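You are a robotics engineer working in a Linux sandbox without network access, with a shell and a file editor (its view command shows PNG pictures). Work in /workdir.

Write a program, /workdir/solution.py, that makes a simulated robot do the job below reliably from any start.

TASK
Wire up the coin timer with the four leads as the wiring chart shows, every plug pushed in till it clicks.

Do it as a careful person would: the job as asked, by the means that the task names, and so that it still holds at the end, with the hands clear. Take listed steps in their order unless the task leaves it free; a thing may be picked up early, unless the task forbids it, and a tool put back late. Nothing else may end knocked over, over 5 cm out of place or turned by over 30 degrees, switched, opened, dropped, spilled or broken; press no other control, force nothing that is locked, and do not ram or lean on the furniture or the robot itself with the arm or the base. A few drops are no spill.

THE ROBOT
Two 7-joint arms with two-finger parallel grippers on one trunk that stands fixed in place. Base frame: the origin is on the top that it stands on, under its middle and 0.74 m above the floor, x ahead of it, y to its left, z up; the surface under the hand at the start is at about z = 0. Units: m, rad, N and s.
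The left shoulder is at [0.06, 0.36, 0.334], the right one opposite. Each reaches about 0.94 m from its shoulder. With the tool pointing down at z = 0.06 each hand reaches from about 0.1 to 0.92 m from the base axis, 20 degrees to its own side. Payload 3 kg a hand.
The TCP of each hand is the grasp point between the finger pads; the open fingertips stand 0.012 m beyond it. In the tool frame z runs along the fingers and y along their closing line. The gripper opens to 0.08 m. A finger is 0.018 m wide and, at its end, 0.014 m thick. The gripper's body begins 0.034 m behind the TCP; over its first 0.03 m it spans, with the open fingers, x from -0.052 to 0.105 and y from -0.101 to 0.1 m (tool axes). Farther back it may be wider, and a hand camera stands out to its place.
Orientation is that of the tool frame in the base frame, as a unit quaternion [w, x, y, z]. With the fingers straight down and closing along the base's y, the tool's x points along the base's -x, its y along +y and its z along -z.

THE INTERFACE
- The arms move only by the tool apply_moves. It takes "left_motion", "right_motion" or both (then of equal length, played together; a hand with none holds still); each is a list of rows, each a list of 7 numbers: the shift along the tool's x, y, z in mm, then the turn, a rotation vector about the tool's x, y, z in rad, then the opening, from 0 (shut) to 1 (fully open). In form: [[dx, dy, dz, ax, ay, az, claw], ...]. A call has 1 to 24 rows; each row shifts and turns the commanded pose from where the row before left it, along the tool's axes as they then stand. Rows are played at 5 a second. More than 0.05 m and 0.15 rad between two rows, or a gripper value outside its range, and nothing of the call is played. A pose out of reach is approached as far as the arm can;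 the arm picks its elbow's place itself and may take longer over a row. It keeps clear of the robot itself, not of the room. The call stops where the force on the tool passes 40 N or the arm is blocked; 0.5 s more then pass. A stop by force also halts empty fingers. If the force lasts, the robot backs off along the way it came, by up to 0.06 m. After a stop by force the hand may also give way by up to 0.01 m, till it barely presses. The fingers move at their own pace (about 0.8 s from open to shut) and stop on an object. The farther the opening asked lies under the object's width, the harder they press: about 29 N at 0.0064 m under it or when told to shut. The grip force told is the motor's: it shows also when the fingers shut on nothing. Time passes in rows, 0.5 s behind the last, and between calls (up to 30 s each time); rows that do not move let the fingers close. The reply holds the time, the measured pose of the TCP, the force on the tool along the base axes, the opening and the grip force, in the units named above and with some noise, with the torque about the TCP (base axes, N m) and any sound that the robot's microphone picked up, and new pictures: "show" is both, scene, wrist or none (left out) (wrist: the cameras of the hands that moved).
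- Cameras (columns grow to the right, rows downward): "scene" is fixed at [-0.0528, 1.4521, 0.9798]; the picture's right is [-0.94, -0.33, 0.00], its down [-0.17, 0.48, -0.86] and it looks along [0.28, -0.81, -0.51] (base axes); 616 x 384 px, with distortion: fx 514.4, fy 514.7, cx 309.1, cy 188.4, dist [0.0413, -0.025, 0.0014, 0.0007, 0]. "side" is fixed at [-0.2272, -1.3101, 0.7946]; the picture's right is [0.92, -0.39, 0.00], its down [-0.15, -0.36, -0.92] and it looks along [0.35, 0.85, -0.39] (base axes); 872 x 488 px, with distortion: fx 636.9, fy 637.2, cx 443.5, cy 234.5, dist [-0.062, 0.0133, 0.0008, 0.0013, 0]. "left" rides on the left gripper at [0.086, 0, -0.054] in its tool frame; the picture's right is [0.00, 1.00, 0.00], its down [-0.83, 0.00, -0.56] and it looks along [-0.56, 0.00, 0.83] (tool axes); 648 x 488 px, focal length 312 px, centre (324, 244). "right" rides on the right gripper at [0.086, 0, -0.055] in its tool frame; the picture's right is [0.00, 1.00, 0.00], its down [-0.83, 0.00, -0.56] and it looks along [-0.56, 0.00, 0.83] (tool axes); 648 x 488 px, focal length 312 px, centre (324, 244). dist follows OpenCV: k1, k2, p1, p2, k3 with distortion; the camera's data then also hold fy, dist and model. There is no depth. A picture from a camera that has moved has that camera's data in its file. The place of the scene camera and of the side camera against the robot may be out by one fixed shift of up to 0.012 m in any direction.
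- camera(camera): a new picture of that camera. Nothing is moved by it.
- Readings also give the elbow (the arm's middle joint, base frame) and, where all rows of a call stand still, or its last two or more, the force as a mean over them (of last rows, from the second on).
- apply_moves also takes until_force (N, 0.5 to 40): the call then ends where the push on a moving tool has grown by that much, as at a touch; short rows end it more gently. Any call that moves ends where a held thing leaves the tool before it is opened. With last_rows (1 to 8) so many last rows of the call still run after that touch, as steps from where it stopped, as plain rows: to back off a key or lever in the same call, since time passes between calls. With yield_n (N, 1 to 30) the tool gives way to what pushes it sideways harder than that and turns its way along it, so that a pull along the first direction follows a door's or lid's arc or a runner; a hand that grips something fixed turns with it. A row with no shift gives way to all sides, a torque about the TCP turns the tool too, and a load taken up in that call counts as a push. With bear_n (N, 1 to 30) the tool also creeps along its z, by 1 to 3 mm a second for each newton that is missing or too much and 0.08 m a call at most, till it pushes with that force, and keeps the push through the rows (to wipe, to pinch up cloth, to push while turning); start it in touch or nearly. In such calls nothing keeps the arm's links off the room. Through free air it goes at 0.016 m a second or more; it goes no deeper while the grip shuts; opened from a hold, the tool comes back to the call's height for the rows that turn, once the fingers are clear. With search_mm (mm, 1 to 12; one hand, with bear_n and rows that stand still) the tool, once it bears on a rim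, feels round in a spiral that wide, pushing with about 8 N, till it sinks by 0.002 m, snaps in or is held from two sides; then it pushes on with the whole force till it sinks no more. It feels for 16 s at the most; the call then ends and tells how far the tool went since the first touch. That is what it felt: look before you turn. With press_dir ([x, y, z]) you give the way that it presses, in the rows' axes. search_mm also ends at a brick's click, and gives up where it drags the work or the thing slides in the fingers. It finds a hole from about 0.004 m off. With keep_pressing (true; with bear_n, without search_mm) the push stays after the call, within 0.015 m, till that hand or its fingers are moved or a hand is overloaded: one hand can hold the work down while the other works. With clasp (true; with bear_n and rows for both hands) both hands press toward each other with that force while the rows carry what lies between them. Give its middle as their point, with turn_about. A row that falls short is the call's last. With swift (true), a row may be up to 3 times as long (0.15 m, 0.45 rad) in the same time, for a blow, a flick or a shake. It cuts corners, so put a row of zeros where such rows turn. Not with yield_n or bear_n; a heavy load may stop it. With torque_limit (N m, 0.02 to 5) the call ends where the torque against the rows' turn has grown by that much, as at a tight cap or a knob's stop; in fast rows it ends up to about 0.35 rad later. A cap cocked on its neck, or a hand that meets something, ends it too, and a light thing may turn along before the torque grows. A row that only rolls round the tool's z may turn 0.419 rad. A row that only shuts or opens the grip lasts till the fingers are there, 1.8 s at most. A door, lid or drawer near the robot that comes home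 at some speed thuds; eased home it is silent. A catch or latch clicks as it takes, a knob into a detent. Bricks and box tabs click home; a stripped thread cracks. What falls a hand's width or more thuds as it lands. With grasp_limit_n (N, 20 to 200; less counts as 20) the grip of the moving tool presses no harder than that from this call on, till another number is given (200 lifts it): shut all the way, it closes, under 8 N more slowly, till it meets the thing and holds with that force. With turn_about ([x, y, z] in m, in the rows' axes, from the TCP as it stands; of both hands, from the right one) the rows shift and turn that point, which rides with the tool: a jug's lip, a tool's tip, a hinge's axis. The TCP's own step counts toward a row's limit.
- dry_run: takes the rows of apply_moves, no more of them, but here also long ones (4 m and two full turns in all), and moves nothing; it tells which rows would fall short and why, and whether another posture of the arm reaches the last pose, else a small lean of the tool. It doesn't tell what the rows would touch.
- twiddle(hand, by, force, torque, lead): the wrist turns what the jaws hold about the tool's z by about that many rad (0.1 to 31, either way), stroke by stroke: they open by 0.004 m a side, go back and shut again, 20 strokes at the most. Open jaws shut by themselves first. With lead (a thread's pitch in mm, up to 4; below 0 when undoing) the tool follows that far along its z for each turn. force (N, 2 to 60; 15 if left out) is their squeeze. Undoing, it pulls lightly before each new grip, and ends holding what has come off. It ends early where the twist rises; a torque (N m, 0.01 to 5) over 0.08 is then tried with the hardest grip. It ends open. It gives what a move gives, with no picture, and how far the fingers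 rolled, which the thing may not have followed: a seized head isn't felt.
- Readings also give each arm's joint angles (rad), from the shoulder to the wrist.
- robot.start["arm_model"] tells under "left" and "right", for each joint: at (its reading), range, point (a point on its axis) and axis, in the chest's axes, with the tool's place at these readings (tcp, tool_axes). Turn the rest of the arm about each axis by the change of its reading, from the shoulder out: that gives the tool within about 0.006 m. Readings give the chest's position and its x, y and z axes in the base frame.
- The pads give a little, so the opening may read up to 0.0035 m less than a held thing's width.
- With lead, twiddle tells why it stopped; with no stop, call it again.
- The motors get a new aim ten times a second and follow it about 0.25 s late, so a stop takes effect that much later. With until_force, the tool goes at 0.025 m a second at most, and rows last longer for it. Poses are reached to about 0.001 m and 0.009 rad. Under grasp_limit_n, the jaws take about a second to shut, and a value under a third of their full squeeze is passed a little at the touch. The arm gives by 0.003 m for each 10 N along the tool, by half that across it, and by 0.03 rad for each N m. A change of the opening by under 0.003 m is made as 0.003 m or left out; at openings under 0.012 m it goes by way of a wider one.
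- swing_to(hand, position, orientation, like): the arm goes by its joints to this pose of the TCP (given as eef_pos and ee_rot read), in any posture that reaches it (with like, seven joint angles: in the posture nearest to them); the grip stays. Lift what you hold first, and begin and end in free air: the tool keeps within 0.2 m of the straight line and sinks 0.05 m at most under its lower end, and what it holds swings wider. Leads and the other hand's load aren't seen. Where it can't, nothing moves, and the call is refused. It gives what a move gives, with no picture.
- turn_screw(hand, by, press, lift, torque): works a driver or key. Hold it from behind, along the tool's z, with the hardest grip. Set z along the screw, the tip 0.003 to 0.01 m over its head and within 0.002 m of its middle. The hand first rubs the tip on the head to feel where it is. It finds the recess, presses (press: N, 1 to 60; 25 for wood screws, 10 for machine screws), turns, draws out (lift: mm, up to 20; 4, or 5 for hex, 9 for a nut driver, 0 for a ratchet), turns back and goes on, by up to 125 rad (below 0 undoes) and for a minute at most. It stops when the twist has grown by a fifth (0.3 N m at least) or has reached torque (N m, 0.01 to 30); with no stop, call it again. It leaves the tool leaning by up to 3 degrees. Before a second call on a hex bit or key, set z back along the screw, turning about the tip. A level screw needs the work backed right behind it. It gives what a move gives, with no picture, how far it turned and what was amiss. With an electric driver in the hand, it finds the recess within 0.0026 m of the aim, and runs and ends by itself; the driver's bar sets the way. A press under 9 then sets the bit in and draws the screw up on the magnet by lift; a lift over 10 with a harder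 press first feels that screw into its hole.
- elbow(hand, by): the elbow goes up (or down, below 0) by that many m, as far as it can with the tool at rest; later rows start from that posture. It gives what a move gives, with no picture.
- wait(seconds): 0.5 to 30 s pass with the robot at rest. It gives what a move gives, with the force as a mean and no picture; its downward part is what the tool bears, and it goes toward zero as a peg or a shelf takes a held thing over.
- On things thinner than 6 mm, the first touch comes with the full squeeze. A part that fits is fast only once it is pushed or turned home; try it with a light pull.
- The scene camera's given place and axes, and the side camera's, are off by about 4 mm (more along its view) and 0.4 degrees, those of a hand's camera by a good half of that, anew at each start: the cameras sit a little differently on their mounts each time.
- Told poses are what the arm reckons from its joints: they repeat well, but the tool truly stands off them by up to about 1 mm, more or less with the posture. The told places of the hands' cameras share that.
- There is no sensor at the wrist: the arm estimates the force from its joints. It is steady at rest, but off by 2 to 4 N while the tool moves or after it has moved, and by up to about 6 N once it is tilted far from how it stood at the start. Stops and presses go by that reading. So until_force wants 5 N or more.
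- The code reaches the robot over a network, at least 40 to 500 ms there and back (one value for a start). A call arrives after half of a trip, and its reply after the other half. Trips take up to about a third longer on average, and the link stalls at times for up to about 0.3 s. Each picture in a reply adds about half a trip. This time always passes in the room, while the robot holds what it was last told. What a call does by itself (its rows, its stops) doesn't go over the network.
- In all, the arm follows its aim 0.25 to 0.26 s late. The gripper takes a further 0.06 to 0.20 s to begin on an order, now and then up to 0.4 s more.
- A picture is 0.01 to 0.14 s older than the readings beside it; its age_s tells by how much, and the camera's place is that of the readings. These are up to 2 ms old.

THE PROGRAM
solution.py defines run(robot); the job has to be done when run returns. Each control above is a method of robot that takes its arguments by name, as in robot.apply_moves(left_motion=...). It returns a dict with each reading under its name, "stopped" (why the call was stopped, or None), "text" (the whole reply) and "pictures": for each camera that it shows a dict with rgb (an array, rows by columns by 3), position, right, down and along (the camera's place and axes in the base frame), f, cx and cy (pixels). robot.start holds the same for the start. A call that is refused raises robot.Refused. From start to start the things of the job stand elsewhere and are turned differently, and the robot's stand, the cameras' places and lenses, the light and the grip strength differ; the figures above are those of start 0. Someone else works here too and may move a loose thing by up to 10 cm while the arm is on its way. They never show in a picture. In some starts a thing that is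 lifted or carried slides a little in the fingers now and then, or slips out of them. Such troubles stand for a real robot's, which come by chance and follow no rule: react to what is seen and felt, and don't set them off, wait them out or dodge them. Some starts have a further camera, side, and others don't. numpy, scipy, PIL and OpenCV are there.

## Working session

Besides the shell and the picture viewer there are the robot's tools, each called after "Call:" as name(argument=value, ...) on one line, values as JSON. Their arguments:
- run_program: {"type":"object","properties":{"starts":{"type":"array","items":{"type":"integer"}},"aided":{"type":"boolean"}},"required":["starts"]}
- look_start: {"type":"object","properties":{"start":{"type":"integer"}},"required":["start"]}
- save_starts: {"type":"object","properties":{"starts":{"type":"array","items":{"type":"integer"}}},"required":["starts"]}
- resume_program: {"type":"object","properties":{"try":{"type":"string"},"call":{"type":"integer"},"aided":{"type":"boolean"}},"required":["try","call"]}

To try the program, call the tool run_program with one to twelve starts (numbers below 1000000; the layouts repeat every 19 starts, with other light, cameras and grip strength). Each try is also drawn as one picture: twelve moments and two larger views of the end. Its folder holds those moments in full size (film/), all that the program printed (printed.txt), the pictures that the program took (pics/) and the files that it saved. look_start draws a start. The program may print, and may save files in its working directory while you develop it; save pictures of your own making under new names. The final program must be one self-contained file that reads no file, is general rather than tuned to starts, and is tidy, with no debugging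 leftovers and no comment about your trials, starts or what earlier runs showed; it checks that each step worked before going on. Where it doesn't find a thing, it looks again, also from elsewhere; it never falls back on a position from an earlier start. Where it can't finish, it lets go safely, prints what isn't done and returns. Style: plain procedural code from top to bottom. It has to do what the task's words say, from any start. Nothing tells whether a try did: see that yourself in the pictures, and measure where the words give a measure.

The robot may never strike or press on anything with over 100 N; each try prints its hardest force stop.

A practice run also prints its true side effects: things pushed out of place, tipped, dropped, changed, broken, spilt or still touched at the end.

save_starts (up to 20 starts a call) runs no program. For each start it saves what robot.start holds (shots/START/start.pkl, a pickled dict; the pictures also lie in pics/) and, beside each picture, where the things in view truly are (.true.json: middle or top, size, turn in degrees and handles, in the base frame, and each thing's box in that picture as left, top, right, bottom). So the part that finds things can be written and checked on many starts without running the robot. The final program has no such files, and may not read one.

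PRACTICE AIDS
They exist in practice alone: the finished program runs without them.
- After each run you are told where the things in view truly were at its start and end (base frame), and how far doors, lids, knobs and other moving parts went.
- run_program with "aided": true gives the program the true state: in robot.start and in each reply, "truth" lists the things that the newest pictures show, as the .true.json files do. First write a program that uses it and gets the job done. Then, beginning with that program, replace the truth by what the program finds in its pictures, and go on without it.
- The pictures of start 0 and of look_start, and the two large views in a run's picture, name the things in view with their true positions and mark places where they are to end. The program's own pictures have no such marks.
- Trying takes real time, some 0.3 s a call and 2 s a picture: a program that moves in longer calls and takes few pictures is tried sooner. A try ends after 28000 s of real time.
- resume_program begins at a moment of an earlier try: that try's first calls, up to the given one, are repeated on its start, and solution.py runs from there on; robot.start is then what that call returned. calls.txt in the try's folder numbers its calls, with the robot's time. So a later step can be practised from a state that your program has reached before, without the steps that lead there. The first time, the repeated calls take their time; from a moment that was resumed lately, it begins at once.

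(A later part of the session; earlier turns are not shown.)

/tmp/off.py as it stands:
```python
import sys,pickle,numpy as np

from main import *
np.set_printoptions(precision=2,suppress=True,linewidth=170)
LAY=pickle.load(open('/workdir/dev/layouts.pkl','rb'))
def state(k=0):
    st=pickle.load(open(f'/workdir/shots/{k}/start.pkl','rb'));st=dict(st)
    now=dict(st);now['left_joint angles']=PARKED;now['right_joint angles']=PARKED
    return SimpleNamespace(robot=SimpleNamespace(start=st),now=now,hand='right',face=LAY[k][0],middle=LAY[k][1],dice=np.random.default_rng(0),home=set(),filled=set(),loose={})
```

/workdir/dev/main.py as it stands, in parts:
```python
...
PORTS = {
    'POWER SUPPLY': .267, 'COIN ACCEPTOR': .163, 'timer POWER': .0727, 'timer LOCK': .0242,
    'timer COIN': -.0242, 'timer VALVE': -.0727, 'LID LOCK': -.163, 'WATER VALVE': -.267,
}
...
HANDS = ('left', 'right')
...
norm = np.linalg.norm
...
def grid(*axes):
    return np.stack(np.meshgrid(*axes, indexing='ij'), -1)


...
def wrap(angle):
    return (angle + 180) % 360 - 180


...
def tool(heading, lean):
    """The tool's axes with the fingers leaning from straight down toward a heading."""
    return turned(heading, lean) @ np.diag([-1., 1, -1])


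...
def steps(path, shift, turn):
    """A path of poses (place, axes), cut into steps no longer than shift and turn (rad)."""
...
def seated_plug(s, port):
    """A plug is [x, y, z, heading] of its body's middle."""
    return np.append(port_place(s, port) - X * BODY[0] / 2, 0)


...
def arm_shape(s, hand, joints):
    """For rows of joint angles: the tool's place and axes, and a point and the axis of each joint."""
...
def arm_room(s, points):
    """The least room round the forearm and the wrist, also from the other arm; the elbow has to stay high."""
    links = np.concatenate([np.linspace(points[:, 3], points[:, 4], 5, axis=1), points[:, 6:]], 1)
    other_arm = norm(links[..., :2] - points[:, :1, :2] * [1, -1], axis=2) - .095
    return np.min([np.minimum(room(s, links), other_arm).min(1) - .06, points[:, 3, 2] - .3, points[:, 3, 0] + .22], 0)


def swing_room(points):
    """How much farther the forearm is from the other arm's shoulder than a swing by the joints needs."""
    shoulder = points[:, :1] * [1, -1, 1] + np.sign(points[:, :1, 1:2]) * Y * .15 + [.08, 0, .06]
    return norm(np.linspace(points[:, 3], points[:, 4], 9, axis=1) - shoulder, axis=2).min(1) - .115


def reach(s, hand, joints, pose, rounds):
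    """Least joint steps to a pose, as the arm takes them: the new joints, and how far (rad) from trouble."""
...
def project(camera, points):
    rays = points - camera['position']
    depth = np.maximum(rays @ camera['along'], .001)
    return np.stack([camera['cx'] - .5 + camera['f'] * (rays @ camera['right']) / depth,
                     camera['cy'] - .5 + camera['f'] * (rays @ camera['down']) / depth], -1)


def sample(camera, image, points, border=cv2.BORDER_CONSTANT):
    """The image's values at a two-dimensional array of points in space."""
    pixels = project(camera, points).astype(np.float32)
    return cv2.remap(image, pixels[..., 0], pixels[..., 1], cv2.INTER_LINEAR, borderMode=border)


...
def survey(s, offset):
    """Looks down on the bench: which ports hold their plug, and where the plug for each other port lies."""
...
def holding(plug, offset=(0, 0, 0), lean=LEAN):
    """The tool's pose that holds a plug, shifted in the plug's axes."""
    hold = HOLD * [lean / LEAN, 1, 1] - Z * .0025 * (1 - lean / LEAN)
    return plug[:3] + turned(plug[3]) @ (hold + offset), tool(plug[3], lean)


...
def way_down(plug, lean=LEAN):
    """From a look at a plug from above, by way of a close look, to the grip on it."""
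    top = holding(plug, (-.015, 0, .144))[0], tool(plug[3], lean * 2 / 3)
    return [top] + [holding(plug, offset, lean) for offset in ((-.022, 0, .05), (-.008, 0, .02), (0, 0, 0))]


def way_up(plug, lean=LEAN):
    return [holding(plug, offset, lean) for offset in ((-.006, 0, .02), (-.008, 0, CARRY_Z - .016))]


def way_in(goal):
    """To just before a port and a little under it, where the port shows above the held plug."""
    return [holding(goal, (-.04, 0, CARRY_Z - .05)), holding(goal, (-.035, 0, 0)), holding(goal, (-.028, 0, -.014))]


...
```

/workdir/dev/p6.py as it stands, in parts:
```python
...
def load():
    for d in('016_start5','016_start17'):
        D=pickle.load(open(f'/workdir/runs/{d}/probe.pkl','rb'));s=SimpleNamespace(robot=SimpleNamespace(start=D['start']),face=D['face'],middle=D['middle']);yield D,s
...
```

```bash
cd /workdir; cat dev/hook.py; cat dev/q2.py; cat dev/q1.py; cat dev/off.py; cat dev/rs.py; cat dev/exp1.py; cat dev/mk.sh
```

```text
# ======== development logging
import time as _t, pickle as _pk
MOST_STEPS=26
_LOG=open('log.txt','w');_G=globals();_S=[None];_T=[None];_N=[0];_RES=None
_SH={'POWER SUPPLY':'rL','timer POWER':'rR','COIN ACCEPTOR':'yL','timer COIN':'yR','timer LOCK':'gL','LID LOCK':'gR','timer VALVE':'bL','WATER VALVE':'bR'}
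def _f(v):
    if isinstance(v,np.ndarray):
        if v.shape==(4,): return '[%.0f %.0f %.0f]'%((_S[0].face-v[0])*1000,(v[1]-_S[0].middle)*1000,v[3])
        if v.shape==(3,): return '[%.1f %.1f %.1f]'%tuple(v*1000)
        return str(np.round(v,1).tolist()).replace(' ','')
    if isinstance(v,(float,np.floating)): return '%.3g'%v
    if isinstance(v,(list,tuple)): return '('+' '.join(_f(x) for x in v)+')'
    if isinstance(v,(dict,SimpleNamespace)): return ''
    return _SH.get(str(v),str(v))
def log(*a): print('%4.0f #%d'%(_S[0].now['time'] if _S[0] else 0,_N[0]),*[_f(x) for x in a],file=_LOG,flush=True)
def _truth(col=None):
    T=_T[0]
    if not T: return []
    T=T['things'] if isinstance(T,dict) else T;o=[]
    for t in T:
        if 'plug' in t['name'] and (col is None or col in t['name']):
            c=t['name'].split()[0];h=t['yaw']+90;g=np.append(np.array(t['centre'])+turned(h)@X*(-.003 if c in FLAT else -.0014),wrap(h))
            o.append((c[0],g,'z%.0f'%(g[2]*1000),t['tilt'],round((t['foot_top_z'][1]-t['foot_top_z'][0])*1000)))
    return o
def _wrap(name,pre=None,post=None):
    f=_G[name]
    def g(*a,**k):
        if a and isinstance(a[0],SimpleNamespace): _S[0]=a[0]
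        if pre: pre(*a,**k)
        r=f(*a,**k)
        if post: post(r,*a,**k)
        return r
    _G[name]=g
class _R:
    def __init__(o,r): o.r=r;o.start=r.start;o.Refused=r.Refused
    def __getattr__(o,n):
        def g(**k):
            try: r=getattr(o.r,n)(**k)
            except o.r.Refused as e: log('  !refused',n,str(e)[:100]);raise
            _N[0]+=1
            if n=='camera': _T[0]=r.get('truth');return r
            if n=='dry_run':
                if 'short' in r['text']: log('  !dry',r['text'][25:130].replace('\n',' '))
                return r
            x=' '.join(l for l in r['text'].split('\n') if not l.startswith(('left_','right_','time','chest','stopped','stops so far')) and 'joints allow' not in l)
            st=(r.get('stopped') or '').replace('stopped in ','').replace('the force on the tool changed by as much as was asked','FORCE').split('; the commanded')[0].replace('the left tool went since the first touch','').replace('the right tool went since the first touch','')
            x=x.replace('the left tool went since the first touch','').replace('the right tool went since the first touch','')
            if (st or x) and not ('snap' in x and 'bear_n' in k and 'search_mm' not in k): log('  !',n[:5],'srch'*('search_mm' in k),st[:100],x[:120],r.get(_S[0].hand+'_force'))
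            return r
        return g
def _near(col,p):
    T=_truth(col)
    return min(T,key=lambda t:norm(t[1][:3]-p[:3])) if T else None
def _dump(kind,s,cam,**k):
    c={a:b for a,b in cam.items() if a not in('masks','grey','rgb')};c['png']=cv2.imencode('.png',cam['rgb'][...,::-1])[1]
    _pk.dump(dict(cam=c,pose=tool_pose(s),truth=_T[0],face=s.face,middle=s.middle,grey=s.grey[s.hand],width=width(s),**k),open('%s_%03d.pkl'%(kind,_N[0]),'wb'))
def _presurvey(s,o):
    _pk.dump(dict(s={k:v for k,v in vars(s).items() if k not in('robot','view','now','foreseen','moving','walking','places','barred','dragged','taking','going_on','apart')},start={k:v for k,v in s.robot.start.items() if k in('arm_model','chest axes','chest position')}),open('state_%03d.pkl'%_N[0],'wb'));s._at=_N[0]
def _survey(r,s,o):
    log('SURVEY@%d'%s._at,'home',len(s.home),*['open:'+_SH[p] for p in s.filled-s.home],*[_SH[p]+_f(v) for p,v in s.loose.items()],'/',*[a[0]+'>'+b[0] for a,b in crossings(s,s.view)],*['MISSING:'+_SH[p] for p in PORTS if p not in s.filled and p not in s.loose])
    _dump('survey',s,s.view,loose=s.loose,filled=s.filled,home=s.home)
    bad=[t for t in _truth() if (t[1][2]<.03 or t[1][0]<s.face-.0165) and (abs(t[3]-90)>4 or t[4]>16 or t[1][2]>.009 or min([norm(t[1][:2]-p[:2])+abs(wrap(t[1][3]-p[3]))/3000 for p in s.loose.values()]+[1])>.008)]
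    if bad: log('   odd',*bad)
def _inhand(r,s,cam,col):
    p=tool_pose(s)[0]-HOLD;t=_near(col,p);s._ih=('ih',r if r is None else [x*1000 for x in r],*(('true',t[1][:3]-p,t[3],round(t[1][3])) if t else ()));_dump('hand',s,cam,colour=col,lifted=s.lifted)
    if r is None: log(' ',*s._ih,'w',width(s)*1000)
def _pick(r,s,port,skew,lean,sh):
    t=_near(LEAD[port],s.loose[port])
    log('  pick',port,s.hand[0],'sk%d l%d%s'%(skew,lean,' sh'*(s.lifted>0)),r,'w',width(s)*1000,*(('err',turned(r[3]-skew).T@(r[:3]-turned(r[3])@X*(.008+.00018*abs(skew))+turned(r[3]-skew)@X*.008-t[1][:3]-Z*s.lifted),round(wrap(r[3]-skew-t[1][3]))) if r is not None and t else (t,)))
def _push(r,s,aim,home):
    log('  push',r,tool_pose(s)[0]-home[0],*s._ih,*s._po,'F',np.array(s.now[s.hand+'_force'])/1000)
    if not r:
        cam=picture(s,4);_dump('fail',s,cam);p=tool_pose(s)[0]-HOLD;t=_near(None,p)
        if t: log('    after',t[1][:3]-p,t[3],round(t[1][3]))
def _plan(r,s):
    log('  plan %.1f'%cost_of(s,r),*['%s<%s'%(list(_SH.values())[i],'rygb'[k//2]) for i in range(8) if layout_now(s)[i]!=i for k in lying_on(s,layout_now(s),s.layers,i)],'|',' '.join(list(_SH.values())[i]+('' if p==i else '(%.0f,%.0f)'%((s.face-s.places[p,0])*1e3,(s.places[p,1]-s.middle)*1e3)) for i,p in r))
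_wrap('survey',pre=_presurvey,post=_survey)
_wrap('check_camera',post=lambda r,s:r or log('camera FAILED',s.hand))
_wrap('find_rig',post=lambda r,s:log('rig %.1f %.1f'%(s.face*1000,s.middle*1000),s.camera_shift['left'],s.camera_shift['right']))
_wrap('find_port',post=lambda r,c,p,f:setattr(_S[0],'_po',('port',r[0]-p,r[1])))
_wrap('in_hand',post=_inhand)
_wrap('connect',post=lambda r,s,port:r or log('CONNECT',port,r))
_wrap('shift_by_body',post=lambda r,s,port,spot:log('BODY',port,spot,r))
_wrap('shift_by_cable',post=lambda r,s,port,spot:log('CABLE',port,s.hand[0],spot,r,'w',width(s)*1000))
_wrap('plan',post=_plan)
_wrap('pull_out',post=lambda r,s,p:log('PULLOUT',p,r))
_wrap('grip_seated',post=lambda r,s,p,w:r or log('SEATED grip failed',p))
_wrap('hangs_between',post=lambda r,c,p,o:r and o>.0255 and log('  hangs',p))
_wrap('lay_down',pre=lambda *a:log('  laydown'))
_wrap('swing',post=lambda r,s,g,p=None:r or log('  swing failed',s.hand,np.array(s.now[s.hand+'_joint angles']),g))
_wrap('pick_up',post=_pick)
_wrap('push',post=_push)
_wrap('move',post=lambda r,s,p,*a,**k:r or s.now['stopped'] or log('  move short',tool_pose(s)[0]-p[-1][0],norm(turn_between(tool_pose(s)[1],p[-1][1]))))
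_run=run
def run(robot):
    t=_t.time();R=_R(robot)
    if _RES:
        D=_pk.loads(_RES[1]);R.start={**robot.start,**D['start']};_N[0]=_RES[0]
        def back(s): vars(s).update(D['s']);_S[0]=s
        _G['get_ready']=back;_G['find_rig']=_G['size_up_reach']=lambda s:None
    _run(R);log('END real',_t.time()-t,'cpu',_t.process_time(),open('printed.txt').read() if 0 else '')
from q1 import *
def H(s,back,y,z,heading=0,lean=30): return np.array([s.face-back,s.middle+y,z]),tool(heading,lean)
for k in (0,8,17):
  s=state(k)
  for name,p0,m0,spot,port in (('g',(60,185,10),300,-.163,'timer LOCK'),('y',(80,-210,6),-330,.163,'timer COIN'),('yb',(190,-190,10),-300,.163,'timer COIN'),('r',(55,-75,-8),45,.2,'timer POWER'),('b',(64,-19,10),-137,-.2,'timer VALVE'),('park',(60,185,10),300,-.25,None)):
    o=[]
    for hand in HANDS:
      for hl in (30,60,90):
        plug=np.array([s.face-p0[0]/1e3,s.middle+p0[1]/1e3,.007,p0[2]]);dx=.07*np.cos(np.radians(hl-30));dz=(hl-30)*.0006
        my=np.clip(m0/1e3,-.25,.2)
        path=way_down(plug)+way_up(plug)+[H(s,.13-dx,my,.46+dz,0,hl),H(s,.07-dx,spot,.46+dz,0,hl),H(s,.07-dx,spot,.41+dz,0,hl),H(s,.2-dx,spot,.32+dz,0,hl)]
        if port: g=seated_plug(s,port);path+=[H(s,.14,PORTS[port],.17)]+way_in(g)+[holding(g)]
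        else: path+=[H(s,.14,spot+.15,.17),H(s,.08,spot+.15,.02)]
        v,j=best(s,path,hand);o.append('%s%d %.2f'%(hand[0],hl,v))
    print(k,name,*o,flush=True)
from off import *
def rolled(pose,goal,roll):
    R=Rotation.from_euler('x',roll,degrees=True).as_matrix();return goal[:3]+R@(pose[0]-goal[:3]),R@pose[1]
def best(s,path,hand):
    seeds=s.dice.uniform([-1.5,-1,-2,1,-2.8,-.5,-3.6],[2.8,1.5,2.5,3,2.8,2,2],(300,7))
    first,sl=reach(s,hand,seeds,path[0],25);first=first[(sl>.16)&(swing_room(arm_shape(s,hand,first)[2])>0)&(first[:,3]<2.87)]
    if not len(first): return 0,None
    v=slack_along(s,hand,first,path);return max(v.max(),0),first[v.argmax()]
if __name__=='__main__':
  for k in (0,5,8,10,17):
    s=state(k)
    for port in ('POWER SUPPLY','COIN ACCEPTOR','LID LOCK','WATER VALVE'):
        g=seated_plug(s,port);o=[]
        for hand in HANDS:
            o.append(hand[0]+':')
            for roll in ((-40,-30,-20,-10,0,10,20,30,40) if port[0] in 'PW' else (0,)):
                path=[rolled(p,g,roll) for p in way_in(g)[:2]+[holding(g)]]
                o.append('%.2f'%best(s,path,hand)[0]+('' if hand_fits(s,path,BODY[1]) else '*'))
        print(k,port[:5],*o)
import sys,pickle,numpy as np
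sys.path.insert(0,'/workdir/dev')
from main import *
np.set_printoptions(precision=2,suppress=True,linewidth=170)
LAY=pickle.load(open('/workdir/dev/layouts.pkl','rb'))
def state(k=0):
    st=pickle.load(open(f'/workdir/shots/{k}/start.pkl','rb'));st=dict(st)
    now=dict(st);now['left_joint angles']=PARKED;now['right_joint angles']=PARKED
    return SimpleNamespace(robot=SimpleNamespace(start=st),now=now,hand='right',face=LAY[k][0],middle=LAY[k][1],dice=np.random.default_rng(0),home=set(),filled=set(),loose={})
import sys,glob
# rs.py RUN START CALL [steps]: solution.py that goes on from a saved state
d=glob.glob('/workdir/runs/%s_start%s'%(sys.argv[1],sys.argv[2]))[0];n=int(sys.argv[3])
t=open('/workdir/dev/main.py').read()+open('/workdir/dev/hook.py').read()+'\n_RES=(%d,%r)\n'%(n,open(d+'/state_%03d.pkl'%n,'rb').read())
if len(sys.argv)>4: t+='MOST_STEPS=%s\n'%sys.argv[4]
open('/workdir/solution.py','w').write(t)

def _exp(s):
    survey(s,np.zeros(3));size=globals()['_size'];size(s);prepare_plan(s)
    def rep(tag,port):
        picture(s);t=_near(LEAD[port],seated_plug(s,port));log(tag,'tcp',tool_pose(s)[0]-holding(seated_plug(s,port))[0],'plug',t[1][:3]-seated_plug(s,port)[:3],t[3],round(t[1][3]),'F',np.array(s.now[s.hand+'_force'])/1000)
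    r=connect(s,'timer COIN');log('keyed test',r,len(s.home))
    for port in ('timer POWER','LID LOCK'):
        survey(s,np.zeros(3))
        seat=seated_plug(s,port)
        if port not in s.filled or not begin(s,way_down(seat)+[holding(seat,(-.035,0,0))]): log('no',port);continue
        move(s,way_down(seat)[1:],AJAR,.01,until_force=8);rep('open',port);grip(s,SHUT);rep('grip',port)
        ax=tool_pose(s)[1];back=[*(ax.T@-X),0,0,0,0]
        for total in (3,5,12):
            for k in range(total):
                play(s,[back,[0]*7,[0]*7]);h=s.now.get('heard')
                if h or k>=total-2 or total==12: rep('pull %d %s'%(k+1,h),port)
                if h: break
            grip(s,AJAR);rep('released',port);move(s,[holding(seat,(-.002,0,0))],AJAR,.002);grip(s,SHUT)
            s.clicked=False;play(s,[[0]*7]*6,bear_n=27,press_dir=(ax.T@X).tolist());rep('pushed %s'%s.clicked,port);ease_off(s);rep('eased',port)
            grip(s,AJAR);move(s,[holding(seat)],AJAR,.002);grip(s,SHUT)
        grip(s,AJAR)
_size=size_up_reach
wire_up=_exp
cd /workdir; cat dev/main.py dev/hook.py > solution.py; python -m py_compile solution.py
```

View /workdir/start0/pics/000_scene.png

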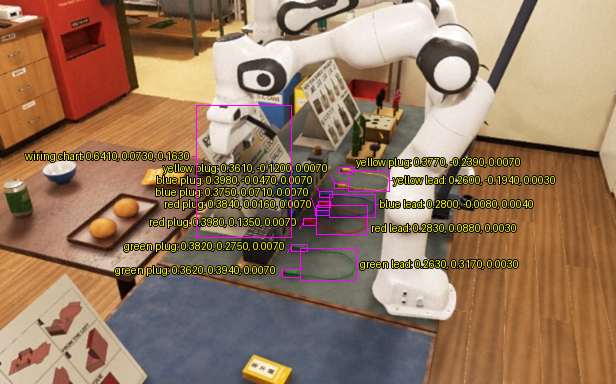

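```bash
cd /workdir/dev; cat sv.py; ls ../runs | tail -12; python lb.py 19 019 | cut -c1-220 | head -90
```

```text
import sys,glob,pickle,cv2,numpy as np
sys.path.insert(0,'/workdir/dev')
from main import *
# sv.py START [RUN] [first] [count]: top views of the surveys
def loadpk(f):
    D=pickle.load(open(f,'rb'));D['cam']['rgb']=cv2.imdecode(D['cam']['png'],1)[...,::-1].copy();return D
if __name__=='__main__':
    d=sorted(glob.glob('/workdir/runs/%s_start%s'%(sys.argv[2] if len(sys.argv)>2 else '*',sys.argv[1])))[-1];ims=[]
    a=int(sys.argv[3]) if len(sys.argv)>3 else 0;n=int(sys.argv[4]) if len(sys.argv)>4 else 15
    for f in sorted(glob.glob(d+'/survey_*.pkl'))[a:a+n]:
        D=loadpk(f);c=D['cam'];k=.0018
        P=grid(np.arange(D['face']+.02,D['face']-.33,-k),D['middle']+np.arange(.4,-.4,-k),[.005])[:,:,0]
        im=sample(c,c['rgb'],P)[...,::-1].copy();cv2.putText(im,f[-7:-4],(3,188),0,.6,(255,255,255),2)
        for p in D['loose'].values():
            q=lambda v:(int((D['middle']+.4-v[1])/k),int((D['face']+.02-v[0])/k));cv2.line(im,q(p),q(p[:3]+turned(p[3])@X*.03),(255,255,255),1)
        ims.append(im)
    while len(ims)%3: ims.append(ims[0]*0)
    cv2.imwrite('/workdir/dev/s.png',np.vstack([np.hstack(ims[r:r+3]) for r in range(0,len(ims),3)]))
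016_start5
017_start0
017_start1
018_start1
019_start19
019_start21
019_start22
019_start24
019_start25
019_start27
019_start31
019_start36
/workdir/runs/019_start19
rig 436.5 89.5 [1.4 -1.0 -0.2] [-1.2 1.8 0.4]; 
@14 h0 rL[41 47 -6] rR[55 -73 -7] yL[79 -210 6] yR[64 -327 6] gL[80 306 11] gR[59 187 10] bL[64 -17 10] bR[41 -135 10]; P17.0 bR(150,-188) gR; bR l l30 sh ; B bR [150 -188 -21]; 
@34 h0 bR[151 -190 -24]; P15.8 bL(50,-112) rR(75,-25); bL l l10 sh ; B bL [50 -112 12]; 
@49 h0 bL[50 -113 -15]; P14.8 rR(75,-25) gR; rR l l10 sh ; B rR [75 -25 -12]; 
@63 h0 rR[74 -27 -5]; P15.4 gR(100,100) gR; gR r l10 sh ; B gR [100 100 -12]; 
@82 h0 gR[102 103 -14]; P14.1 gR gL(50,-75); gR r l30 ; !F6; !srch; OK; 
@100 h1 gL[119 133 67]; P12.2 gL(50,-75) rL(75,213); gL r l10 sh ; !F3; B gL [50 -75 12]; 
@115 h1 gL[50 -70 5]; P11.1 rL(75,213) rR; rL r l30 sh ; B rL [75 213 21]; 
@130 h1 rL[75 216 22] rR[72 -23 -24]; P9.9 rR gL; rR r l30 ; !F5; !srch; OK; 
@149 h2 ; P8.6 gL bL; gL r l30 sh ; !F6; !srch; OK; 
@168 h3 ; P8.5 bL rL; bL r l30 ; !F5; !srch; OK; 
@187 h4 ; P10.4 rL yL(150,50); rL r l30 ; !F5; !srch; OK; 
@205 h5 ; P9.0 yL(150,50) yR; yL r l10 sh ; !F3; B yL [150 50 30]; 
@220 h5 yL[150 52 44] yR[98 -254 -43] bR[147 -197 -37]; P6.4 yL(200,50) yR; yL r l10 sh ; !F3; B yL [200 50 30]; 
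@234 h5 yL[199 53 50] yR[110 -235 -37]; P8.6 yR(100,-112) yR; yR l l10 sh ; !F3; B yR [100 -112 -12]; 
@255 h5 yR[99 -111 0]; P4.6 yR yL; yR l l30 ; !F5; !srch; OK; 
@274 h6 ; P2.5 yL bR; yL r l30 ; !F6; !srch; OK; 
@302 h7 ; P1.4 bR; bR l l30 ; !F5; !srch; OK; 
@326 h8 ; 
@409 h8 ; END real 1.68e+03 cpu 59.1 
```

```bash
cd /workdir/dev; python sv.py 19 019 0 16
```

```text
(no output)
```

View /workdir/dev/s.png

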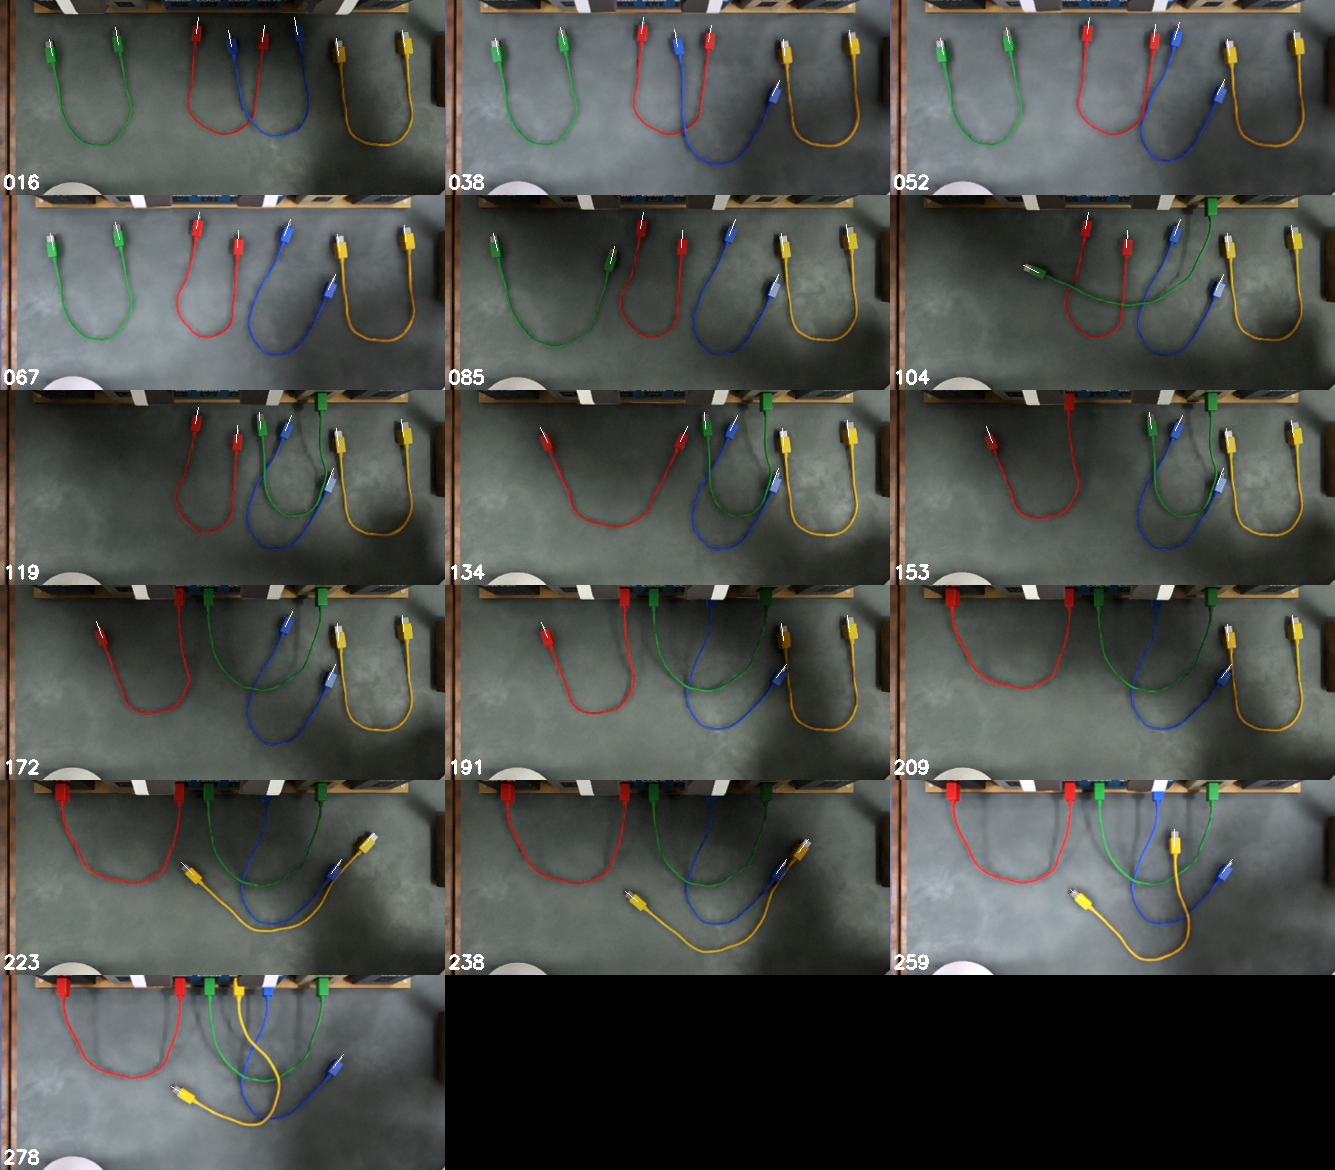

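```bash
cd /workdir/dev; cat > r1.py <<'E'
from off import *
import json,glob
def layout(k):
    T=json.load(open(glob.glob(f'/workdir/shots/{k}/pics/*scene.true.json')[0]));T=T['things'] if isinstance(T,dict) else T
    o={}
    for t in T:
        if 'plug' in t['name']:
            c=t['name'].split()[0];o.setdefault(c,[]).append(np.array([*t['centre'],wrap(t['yaw']+90)]))
    return {c:sorted(v,key=lambda p:-p[1]) for c,v in o.items()}
if __name__=='__main__':
  for k in range(19):
    f,m=LAY[k][:2];L=layout(k)
    print('%2d f%.0f m%.0f'%(k,f*1e3,m*1e3),' | '.join(c[0]+' '+' '.join('[%.0f %.0f %.0f]'%((f-p[0])*1e3,(p[1]-m)*1e3,p[3]) for p in L.get(c,[])) for c in ('green','red','blue','yellow')))
E
python r1.py; ls ../shots/0 ../shots/0/pics
```

```text
 0 f440 m90 g [78 304 9] [58 185 9] | r [42 45 -7] [56 -74 -7] | b [65 -19 11] [42 -137 11] | y [79 -210 7] [63 -329 7]
 1 f440 m90 g [33 210 -29] [91 105 -29] | r [46 158 -26] [99 50 -26] | b [72 -5 1] [70 -125 1] | y [104 -220 -30] [164 -324 -30]
 2 f440 m90 g [63 354 11] [39 236 11] | r [113 118 -8] [114 -4 -11] | b [95 64 18] [60 -51 18] | y [36 -128 -7] [50 -247 -7]
 3 f440 m90 g [89 202 14] [58 86 13] | r [103 141 1] [101 21 1] | b [63 -18 10] [35 -135 13] | y [63 -90 -25] [101 -207 -23]
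 4 f440 m90 g [59 206 -19] [97 92 -16] | r [110 143 9] [101 15 7] | b [89 -28 0] [88 -148 0] | y [37 -194 -32] [101 -295 -32]
 5 f440 m140 g [101 340 6] [88 221 8] | r [47 177 -26] [97 67 -26] | b [28 84 -33] [93 -17 -33] | y [129 -100 40] [52 -192 40]
 6 f440 m90 g [18 345 -7] [33 226 -7] | r [53 184 13] [27 67 13] | b [80 -1 -21] [122 -113 -21] | y [207 -180 18] [170 -294 18]
 7 f440 m90 g [51 313 -14] [80 196 -14] | r [142 114 5] [131 -7 4] | b [99 61 27] [43 -45 27] | y [138 -72 1] [135 -192 2]
 8 f440 m190 g [55 310 4] [46 190 4] | r [48 33 -3] [53 -87 -3] | b [55 -51 5] [46 -171 5] | y [146 -78 2] [139 -198 3]
 9 f440 m90 g [52 223 0] [57 103 -3] | r [47 190 0] [49 70 -1] | b [103 0 -22] [148 -111 -22] | y [57 -222 11] [33 -339 11]
10 f440 m40 g [49 336 -33] [114 236 -33] | r [114 143 29] [56 38 29] | b [109 -54 34] [43 -154 34] | y [68 -224 -23] [116 -334 -23]
11 f440 m90 g [60 219 14] [33 102 13] | r [80 158 10] [77 43 10] | b [71 -34 -17] [106 -148 -17] | y [124 -198 -4] [131 -317 -4]
12 f440 m140 g [119 329 37] [47 233 37] | r [73 42 -12] [98 -75 -15] | b [59 -26 -11] [83 -143 -11] | y [171 -194 9] [152 -312 9]
13 f440 m140 g [77 336 17] [43 221 17] | r [81 152 10] [60 34 10] | b [123 93 20] [78 -18 21] | y [130 -168 -5] [140 -288 -5]
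14 f440 m90 g [93 338 23] [56 226 24] | r [75 146 -19] [89 21 -24] | b [47 -35 8] [31 -154 8] | y [52 -247 -13] [79 -364 -13]
15 f440 m140 g [83 201 -37] [155 105 -37] | r [31 125 -3] [37 5 -3] | b [121 -33 10] [100 -151 10] | y [148 -195 16] [115 -310 16]
16 f440 m90 g [149 299 37] [77 203 37] | r [98 130 -20] [140 18 -21] | b [93 80 29] [36 -25 29] | y [128 -205 -16] [161 -321 -16]
17 f390 m40 g [158 211 15] [126 96 12] | r [53 142 10] [70 22 14] | b [77 -46 -36] [144 -145 -36] | y [84 -239 -37] [156 -335 -37]
18 f440 m140 g [36 349 -3] [44 229 -3] | r [119 6 36] [40 -85 34] | b [79 -32 19] [55 -150 16] | y [38 -245 -26] [90 -353 -26]
../shots/0:
pics
start.pkl

../shots/0/pics:
000_left.json
000_left.png
000_left.true.json
000_right.json
000_right.png
000_right.true.json
000_scene.json
000_scene.png
000_scene.true.json
000_side.json
000_side.png
000_side.true.json
```

```bash
cd /workdir/dev; cat > r2.py <<'E'
from r1 import *
for k in range(19):
    T={}
    for f in glob.glob(f'/workdir/shots/{k}/pics/*.true.json'):
        t=json.load(open(f));t=t['things'] if isinstance(t,dict) else t
        for x in t:
            if 'lead' in x['name']: T[x['name']]=x
    if k==0: print(T['red lead'])
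    print(k,*[n[0]+'%.1f'%(T[n]['foot_top_z'][1]*1000) for n in ('green lead','red lead','blue lead','yellow lead') if n in T])
E
python r2.py; python - <<'E'
import pickle
D=pickle.load(open('/workdir/dev/survey.pkl','rb'));print(type(D),len(D)); 
d=D[0] if not isinstance(D,dict) else list(D.values())[0]; print(type(d), d.keys() if isinstance(d,dict) else len(d))
E
ls /workdir/runs | tr '\n' ' '
```

```text
{'name': 'red lead', 'centre': [0.283, 0.088, 0.003], 'corners': [[0.377, 0.137, 0.007], [0.245, 0.139, 0.002], [0.234, 0.046, 0.002], [0.363, 0.018, 0.007]], 'top_z': 0.007, 'box': [71, 0, 77, 8]}
<class 'list'> 19
<class 'list'> 5
002_start0 003_start0 003_start1 003_start10 003_start11 003_start2 003_start3 003_start4 003_start5 003_start6 003_start7 003_start8 003_start9 004_start12 004_start13 004_start14 004_start15 004_start16 004_start17 004_start18 005_start0 006_start0 007_start0 008_start0 009_start0 010_start0 011_start0 012_start0 013_start0 014_start0 014_start1 014_start2 014_start6 015_start0 015_start1 015_start5 015_start8 016_start17 016_start5 017_start0 017_start1 018_start1 019_start19 019_start21 019_start22 019_start24 019_start25 019_start27 019_start31 019_start36 Traceback (most recent call last):
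  File "/workdir/dev/r2.py", line 9, in <module>
    print(k,*[n[0]+'%.1f'%(T[n]['foot_top_z'][1]*1000) for n in ('green lead','red lead','blue lead','yellow lead') if n in T])
                           ~~~~^^^^^^^^^^^^^^
KeyError: 'foot_top_z'
```

```bash
cd /workdir/dev; cat ev.py | head -40; python - <<'E'
import pickle,numpy as np
D=pickle.load(open('/workdir/dev/survey.pkl','rb'))
for x in D[0]: print(type(x), list(x.keys()) if isinstance(x,dict) else x if not isinstance(x,(list,np.ndarray)) else len(x))
E
```

```text
import sys,glob,pickle,cv2,numpy as np,time
sys.path.insert(0,'/workdir/dev')
import main as M
from main import *
from sv import loadpk
def prep(f,faint=10):
    D=loadpk(f);s=SimpleNamespace(face=D['face'],middle=D['middle'],hand='left',grey={'left':D['grey']},home=set(D.get('home',())))
    c=D['cam'];c['grey']=np.log(c['rgb'].astype(np.float32).mean(2)+20);c['masks']=M.colour_masks(s,c,faint);s.view=c
    return D,s,c
def truth(D):
    T=D['truth'];T=T['things'] if isinstance(T,dict) else T;o=[]
    for t in T:
        if 'plug' in t['name']:
            c=t['name'].split()[0];h=t['yaw']+90;g=np.append(np.array(t['centre'])+turned(h)@X*(-.003 if c in FLAT else -.0014),wrap(h))
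            o.append((c,g,t['tilt'],t))
    return o
if __name__=='__main__':
    D,s,c=prep(sorted(glob.glob('/workdir/runs/015_start1/survey_*.pkl'))[6])
    for t in truth(D)[:8]: print(t[3])
    print([t['name'] for t in (D['truth']['things'] if isinstance(D['truth'],dict) else D['truth'])])
<class 'dict'> ['position', 'right', 'down', 'along', 'f', 'cx', 'cy', 'age_s', 'rgb']
<class 'dict'> ['position', 'right', 'down', 'along', 'f', 'cx', 'cy', 'age_s', 'rgb']
<class 'dict'> ['position', 'right', 'down', 'along', 'f', 'cx', 'cy', 'age_s', 'rgb']
<class 'dict'> ['position', 'right', 'down', 'along', 'f', 'cx', 'cy', 'age_s', 'rgb']
<class 'dict'> ['position', 'right', 'down', 'along', 'f', 'cx', 'cy', 'age_s', 'rgb']
```

```bash
cd /workdir/dev; cat > r3.py <<'E'
from off import *
D=pickle.load(open('survey.pkl','rb'));ims=[]
for k in range(19):
    f,m=LAY[k][:2];kk=.0016
    P=grid(np.arange(f+.0,f-.36,-kk),m+np.arange(.39,-.39,-kk),[.003])[:,:,0]
    best=None;acc=np.zeros(P.shape,np.uint8);w=np.zeros(P.shape[:2])
    for c in D[k]:
        for key in ('position','right','down','along'): c[key]=np.array(c[key],float)
        im=sample(c,c['rgb'],P);q=1/norm(P-c['position'],axis=2)*im.any(2)*(project(c,P)[...,1]<330)
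        acc[q>w]=im[q>w];w=np.maximum(w,q)
    im=acc[...,::-1].copy();cv2.putText(im,str(k),(3,215),0,.7,(255,255,255),2);ims.append(im)
ims.append(ims[0]*0);ims.append(ims[0]*0)
cv2.imwrite('s.png',np.vstack([np.hstack(ims[r:r+3]) for r in range(0,21,3)]))
E
python r3.py
```

```text
(no output)
```

View /workdir/dev/s.png

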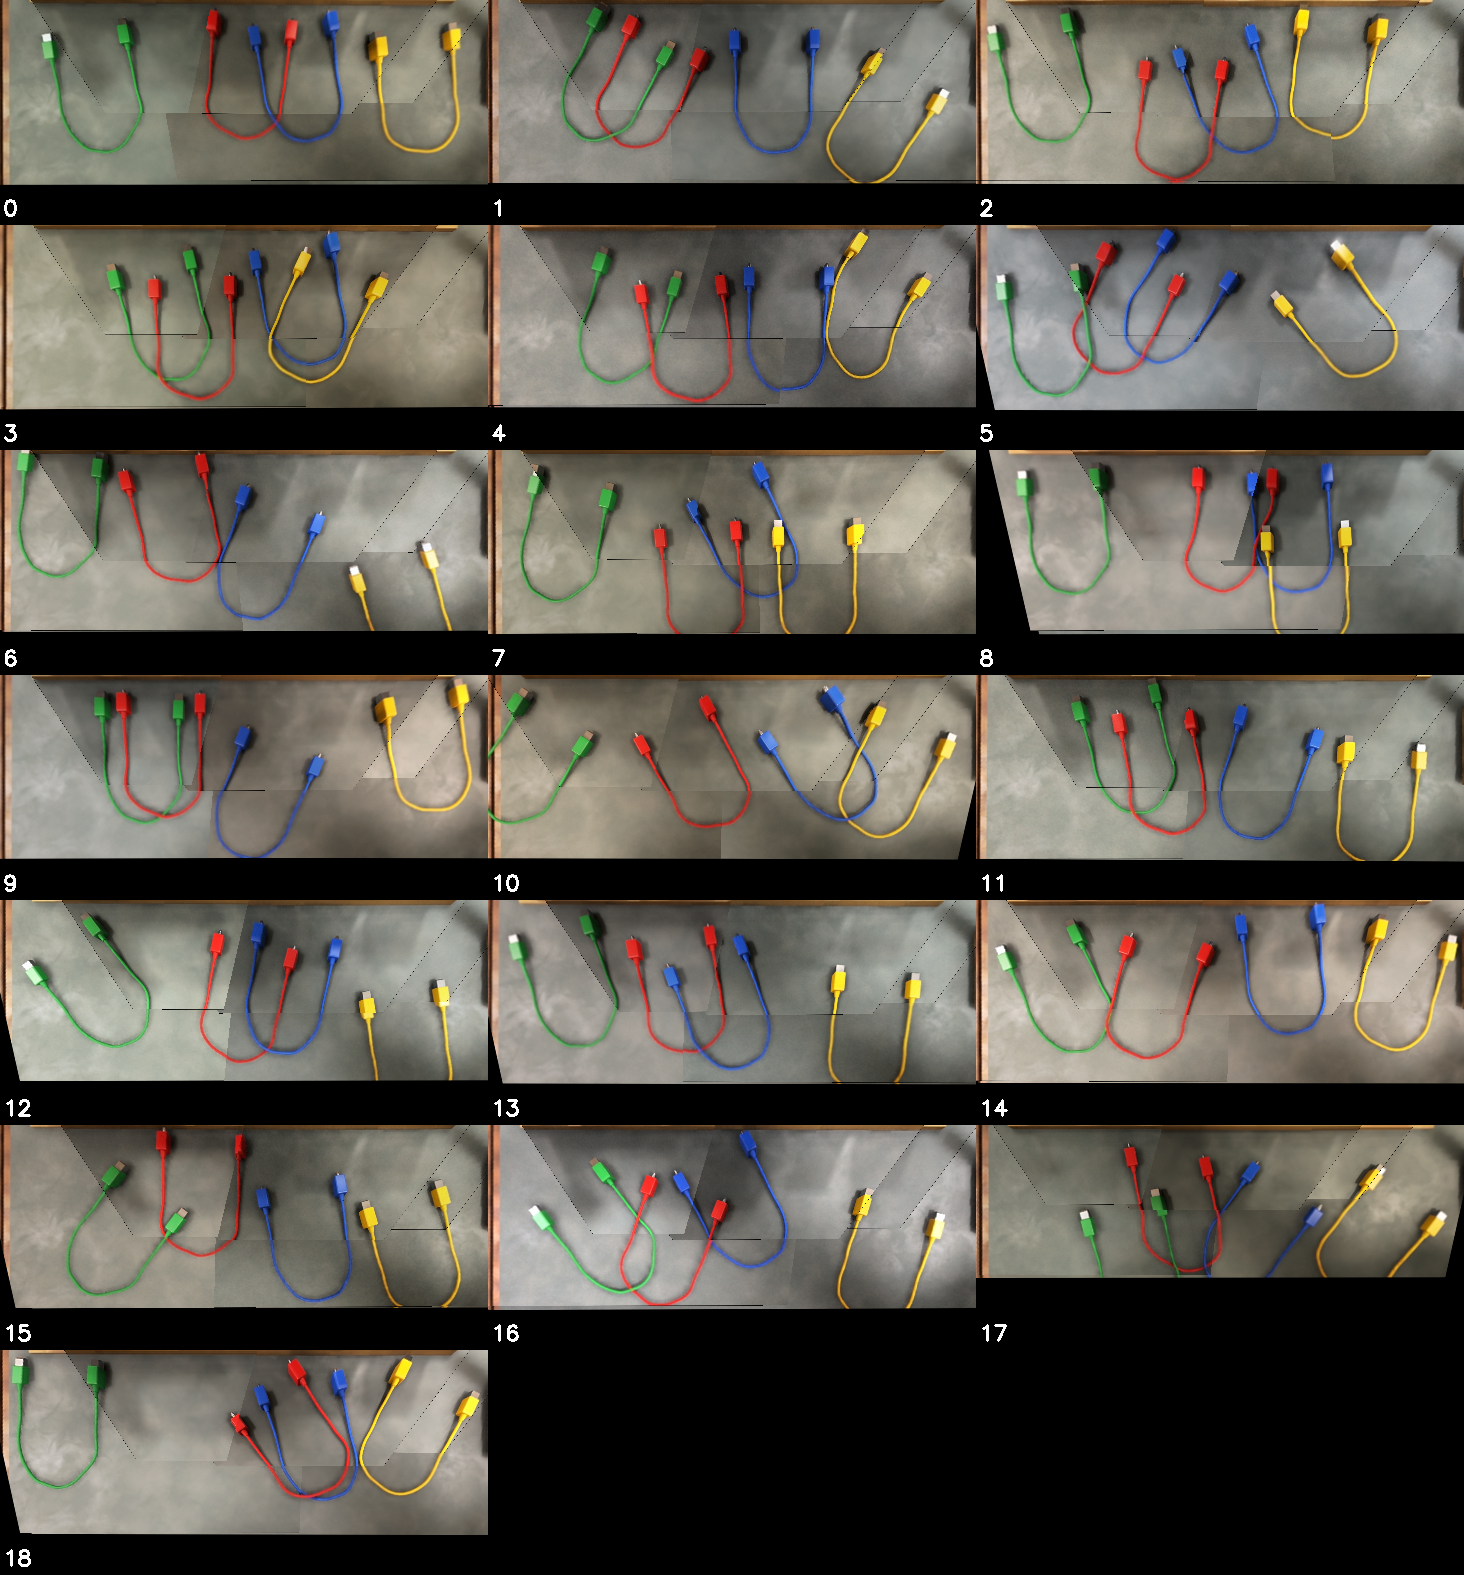

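```bash
cd /workdir/dev; cat > r4.py <<'E'
from q1 import *
s=state(0);print(np.array(s.robot.start['arm_model']['left']['range']).T)
def H(s,back,y,z,heading=0,lean=30): return np.array([s.face-back,s.middle+y,z]),tool(heading,lean)
def static(s,pose,hand):
    seeds=s.dice.uniform([-1.5,-1,-2,1,-2.8,-.5,-3.6],[2.8,1.5,2.5,3,2.8,2,2],(60,7))
    j,sl=reach(s,hand,seeds,pose,25);return sl.max()
ys=np.arange(.3,-.36,-.06)
print(' '*22,*['%4.0f'%(y*1e3) for y in ys])
for hand in HANDS:
  for back in (.05,.2):
    for lean in (0,30,60):
      for h in (0,):
        print(hand[0],'back',back,'lean %2d h%3d'%(lean,h),*['%4.0f'%(max(0,static(s,H(s,back,y,.47,h,lean),hand))*100) for y in ys],flush=True)
E
OMP_NUM_THREADS=1 python r4.py
```

```text
[[-2.86 -1.73 -2.86  0.1  -2.86 -0.58 -3.65]
 [ 2.86  1.73  2.86  3.04  2.86  3.12  2.08]]
                        300  240  180  120   60    0  -60 -120 -180 -240 -300
l back 0.05 lean  0 h  0   64   63   66   69   74   80   87   98  110   97   96
l back 0.05 lean 30 h  0   38   40   42   47   51   59   66   75   86   86   91
l back 0.05 lean 60 h  0   11   16   13   17   33   41   48   57   43   58   56
l back 0.2 lean  0 h  0   45   45   47   51   56   62   70   81   92   81   82
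l back 0.2 lean 30 h  0    0    2   27   36   42   48   55   65   76   75   48
l back 0.2 lean 60 h  0    0    0    0   17   28   31   42   51   44   33   27
r back 0.05 lean  0 h  0    0    0   61   96   99  109   98   88   80   73   68
r back 0.05 lean 30 h  0    0   67   84   92  100   86   75   67   58   50   48
r back 0.05 lean 60 h  0    7   42   57   54   59   67   56   49   42   33   23
r back 0.2 lean  0 h  0    0   32   51   84   96   92   80   71   62   56   51
r back 0.2 lean 30 h  0    0    0    8   49   72   74   64   53   48   41   35
r back 0.2 lean 60 h  0    0    0    0   27   35   45   51   40   33   27   14
```

```bash
cd /workdir/dev; cat > r5.py <<'E'
from q1 import *
def H(s,back,y,z,heading=0,lean=30): return np.array([s.face-back,s.middle+y,z]),tool(heading,lean)
def detail(s,path,hand):
    seeds=s.dice.uniform([-1.5,-1,-2,1,-2.8,-.5,-3.6],[2.8,1.5,2.5,3,2.8,2,2],(300,7))
    j,sl=reach(s,hand,seeds,path[0],25);k=(sl>.16)&(swing_room(arm_shape(s,hand,j)[2])>0)&(j[:,3]<2.87);j=j[k];sl=sl[k];o=[]
    if not len(j): return 'none'
    for a,b in zip(path,path[1:]):
        for place,axes in steps([a,b],.025,.1)[1:]:
            j,here=reach(s,hand,j,(np.broadcast_to(place,(len(j),3)),axes),4);last=sl;sl=np.minimum(sl,here)
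            if sl.max()<=.1:
                i=last.argmax();return ' '.join(o)+' FAIL at %s j %s room %.3f'%(np.round([s.face-place[0],place[1]-s.middle,place[2]],2),j[i],arm_room(s,arm_shape(s,hand,j[i:i+1])[2])[0])
        o.append('%d'%(sl.max()*100))
    return ' '.join(o)+' OK'
if __name__=='__main__':
 for k in (0,):
  s=state(k)
  for name,p0,m0,spot,port in (('g',(60,185,10),300,-.163,'timer LOCK'),('y',(80,-210,6),-330,.163,'timer COIN'),('r',(55,-75,-8),45,.2,'timer POWER'),('b',(64,-19,10),-137,-.2,'timer VALVE')):
    for hand in HANDS:
      for hl in (0,15,30):
        plug=np.array([s.face-p0[0]/1e3,s.middle+p0[1]/1e3,.007,p0[2]])
        my=np.clip(m0/1e3,-.25,.18)
        path=way_down(plug)+way_up(plug)+[H(s,.08,my,.46,0,hl),H(s,.02,spot,.46,0,hl),H(s,.02,spot,.41,0,hl),H(s,.15,spot,.32,0,hl)]
        g=seated_plug(s,port);path+=[H(s,.14,PORTS[port],.17)]+way_in(g)+[holding(g)]
        print(name,hand[0],hl,detail(s,path,hand),flush=True)
E
OMP_NUM_THREADS=1 python r5.py
```

```text
g l 0 15 11 11 11 11 FAIL at [0.08 0.18 0.25] j [-0.55 -0.37  0.78  2.57 -2.86 -0.58 -3.03] room 0.076
g l 15 22 22 19 19 19 FAIL at [0.08 0.18 0.27] j [ 0.3  -0.34  0.18  2.59  2.86 -0.58 -2.37] room 0.115
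g l 30 21 21 21 21 21 FAIL at [0.08 0.18 0.32] j [ 0.24 -0.49  0.24  2.6   2.86 -0.58 -2.39] room 0.124
g r 0 63 58 50 50 50 50 50 50 41 24 23 23 23 21 OK
g r 15 63 58 50 50 50 50 50 50 36 29 29 29 29 21 OK
g r 30 62 58 50 50 50 50 50 50 31 25 25 25 25 21 OK
y l 0 48 46 44 44 44 44 44 44 22 FAIL at [0.15 0.11 0.28] j [-1.71  1.21  2.36  2.95 -0.9   1.31  1.33] room 0.084
y l 15 49 47 43 43 43 43 43 43 FAIL at [0.15 0.16 0.32] j [ 1.36 -1.54 -0.66  2.97 -0.91  1.59  1.24] room -0.001
y l 30 50 46 44 44 44 44 39 37 FAIL at [0.09 0.16 0.36] j [ 1.28 -1.44 -0.62  2.94 -1.1   1.4   1.19] room 0.032
y r 0 25 22 22 22 22 17 17 17 14 FAIL at [0.15 0.14 0.3 ] j [ 2.3   0.97 -1.52  1.7   0.95  1.41  0.66] room -0.004
y r 15 25 25 25 25 25 14 14 14 FAIL at [0.08 0.16 0.37] j [-1.   -1.06  1.55  1.49  0.9   1.42  0.65] room -0.000
y r 30 25 25 19 19 19 10 FAIL at [ 0.05 -0.03  0.46] j [-0.63 -1.18  1.11  2.09  0.85  1.24  0.29] room 0.002
r l 0 35 31 28 28 28 28 28 28 16 FAIL at [0.15 0.17 0.28] j [ 1.29 -1.46 -0.8   2.99 -0.91  1.52  1.18] room 0.017
r l 15 35 31 28 28 28 28 28 28 FAIL at [0.11 0.2  0.35] j [-0.14 -1.22  0.41  2.95  0.4   1.14 -0.07] room 0.016
r l 30 35 31 28 28 28 26 26 26 FAIL at [0.08 0.2  0.37] j [ 2.81  1.34 -2.54  2.97  0.73  0.98 -0.28] room 0.019
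r r 0 46 45 45 45 45 45 FAIL at [0.02 0.2  0.46] j [-1.75 -0.84  2.26  0.68  0.64  1.81  0.87] room 0.138
r r 15 45 45 45 45 45 45 45 45 45 30 28 25 25 21 OK
r r 30 46 46 45 45 45 45 45 45 35 35 35 35 35 21 OK
b l 0 33 33 30 30 30 30 30 30 30 29 29 28 28 21 OK
b l 15 33 33 31 31 31 31 31 31 31 30 30 30 30 21 OK
b l 30 33 33 30 30 30 30 30 30 30 29 29 29 29 21 OK
b r 0 49 45 42 42 42 42 42 42 39 32 32 32 32 21 OK
b r 15 49 44 42 42 42 42 42 42 31 28 28 28 28 21 OK
b r 30 49 45 42 42 42 41 41 41 22 15 15 14 14 14 OK
```

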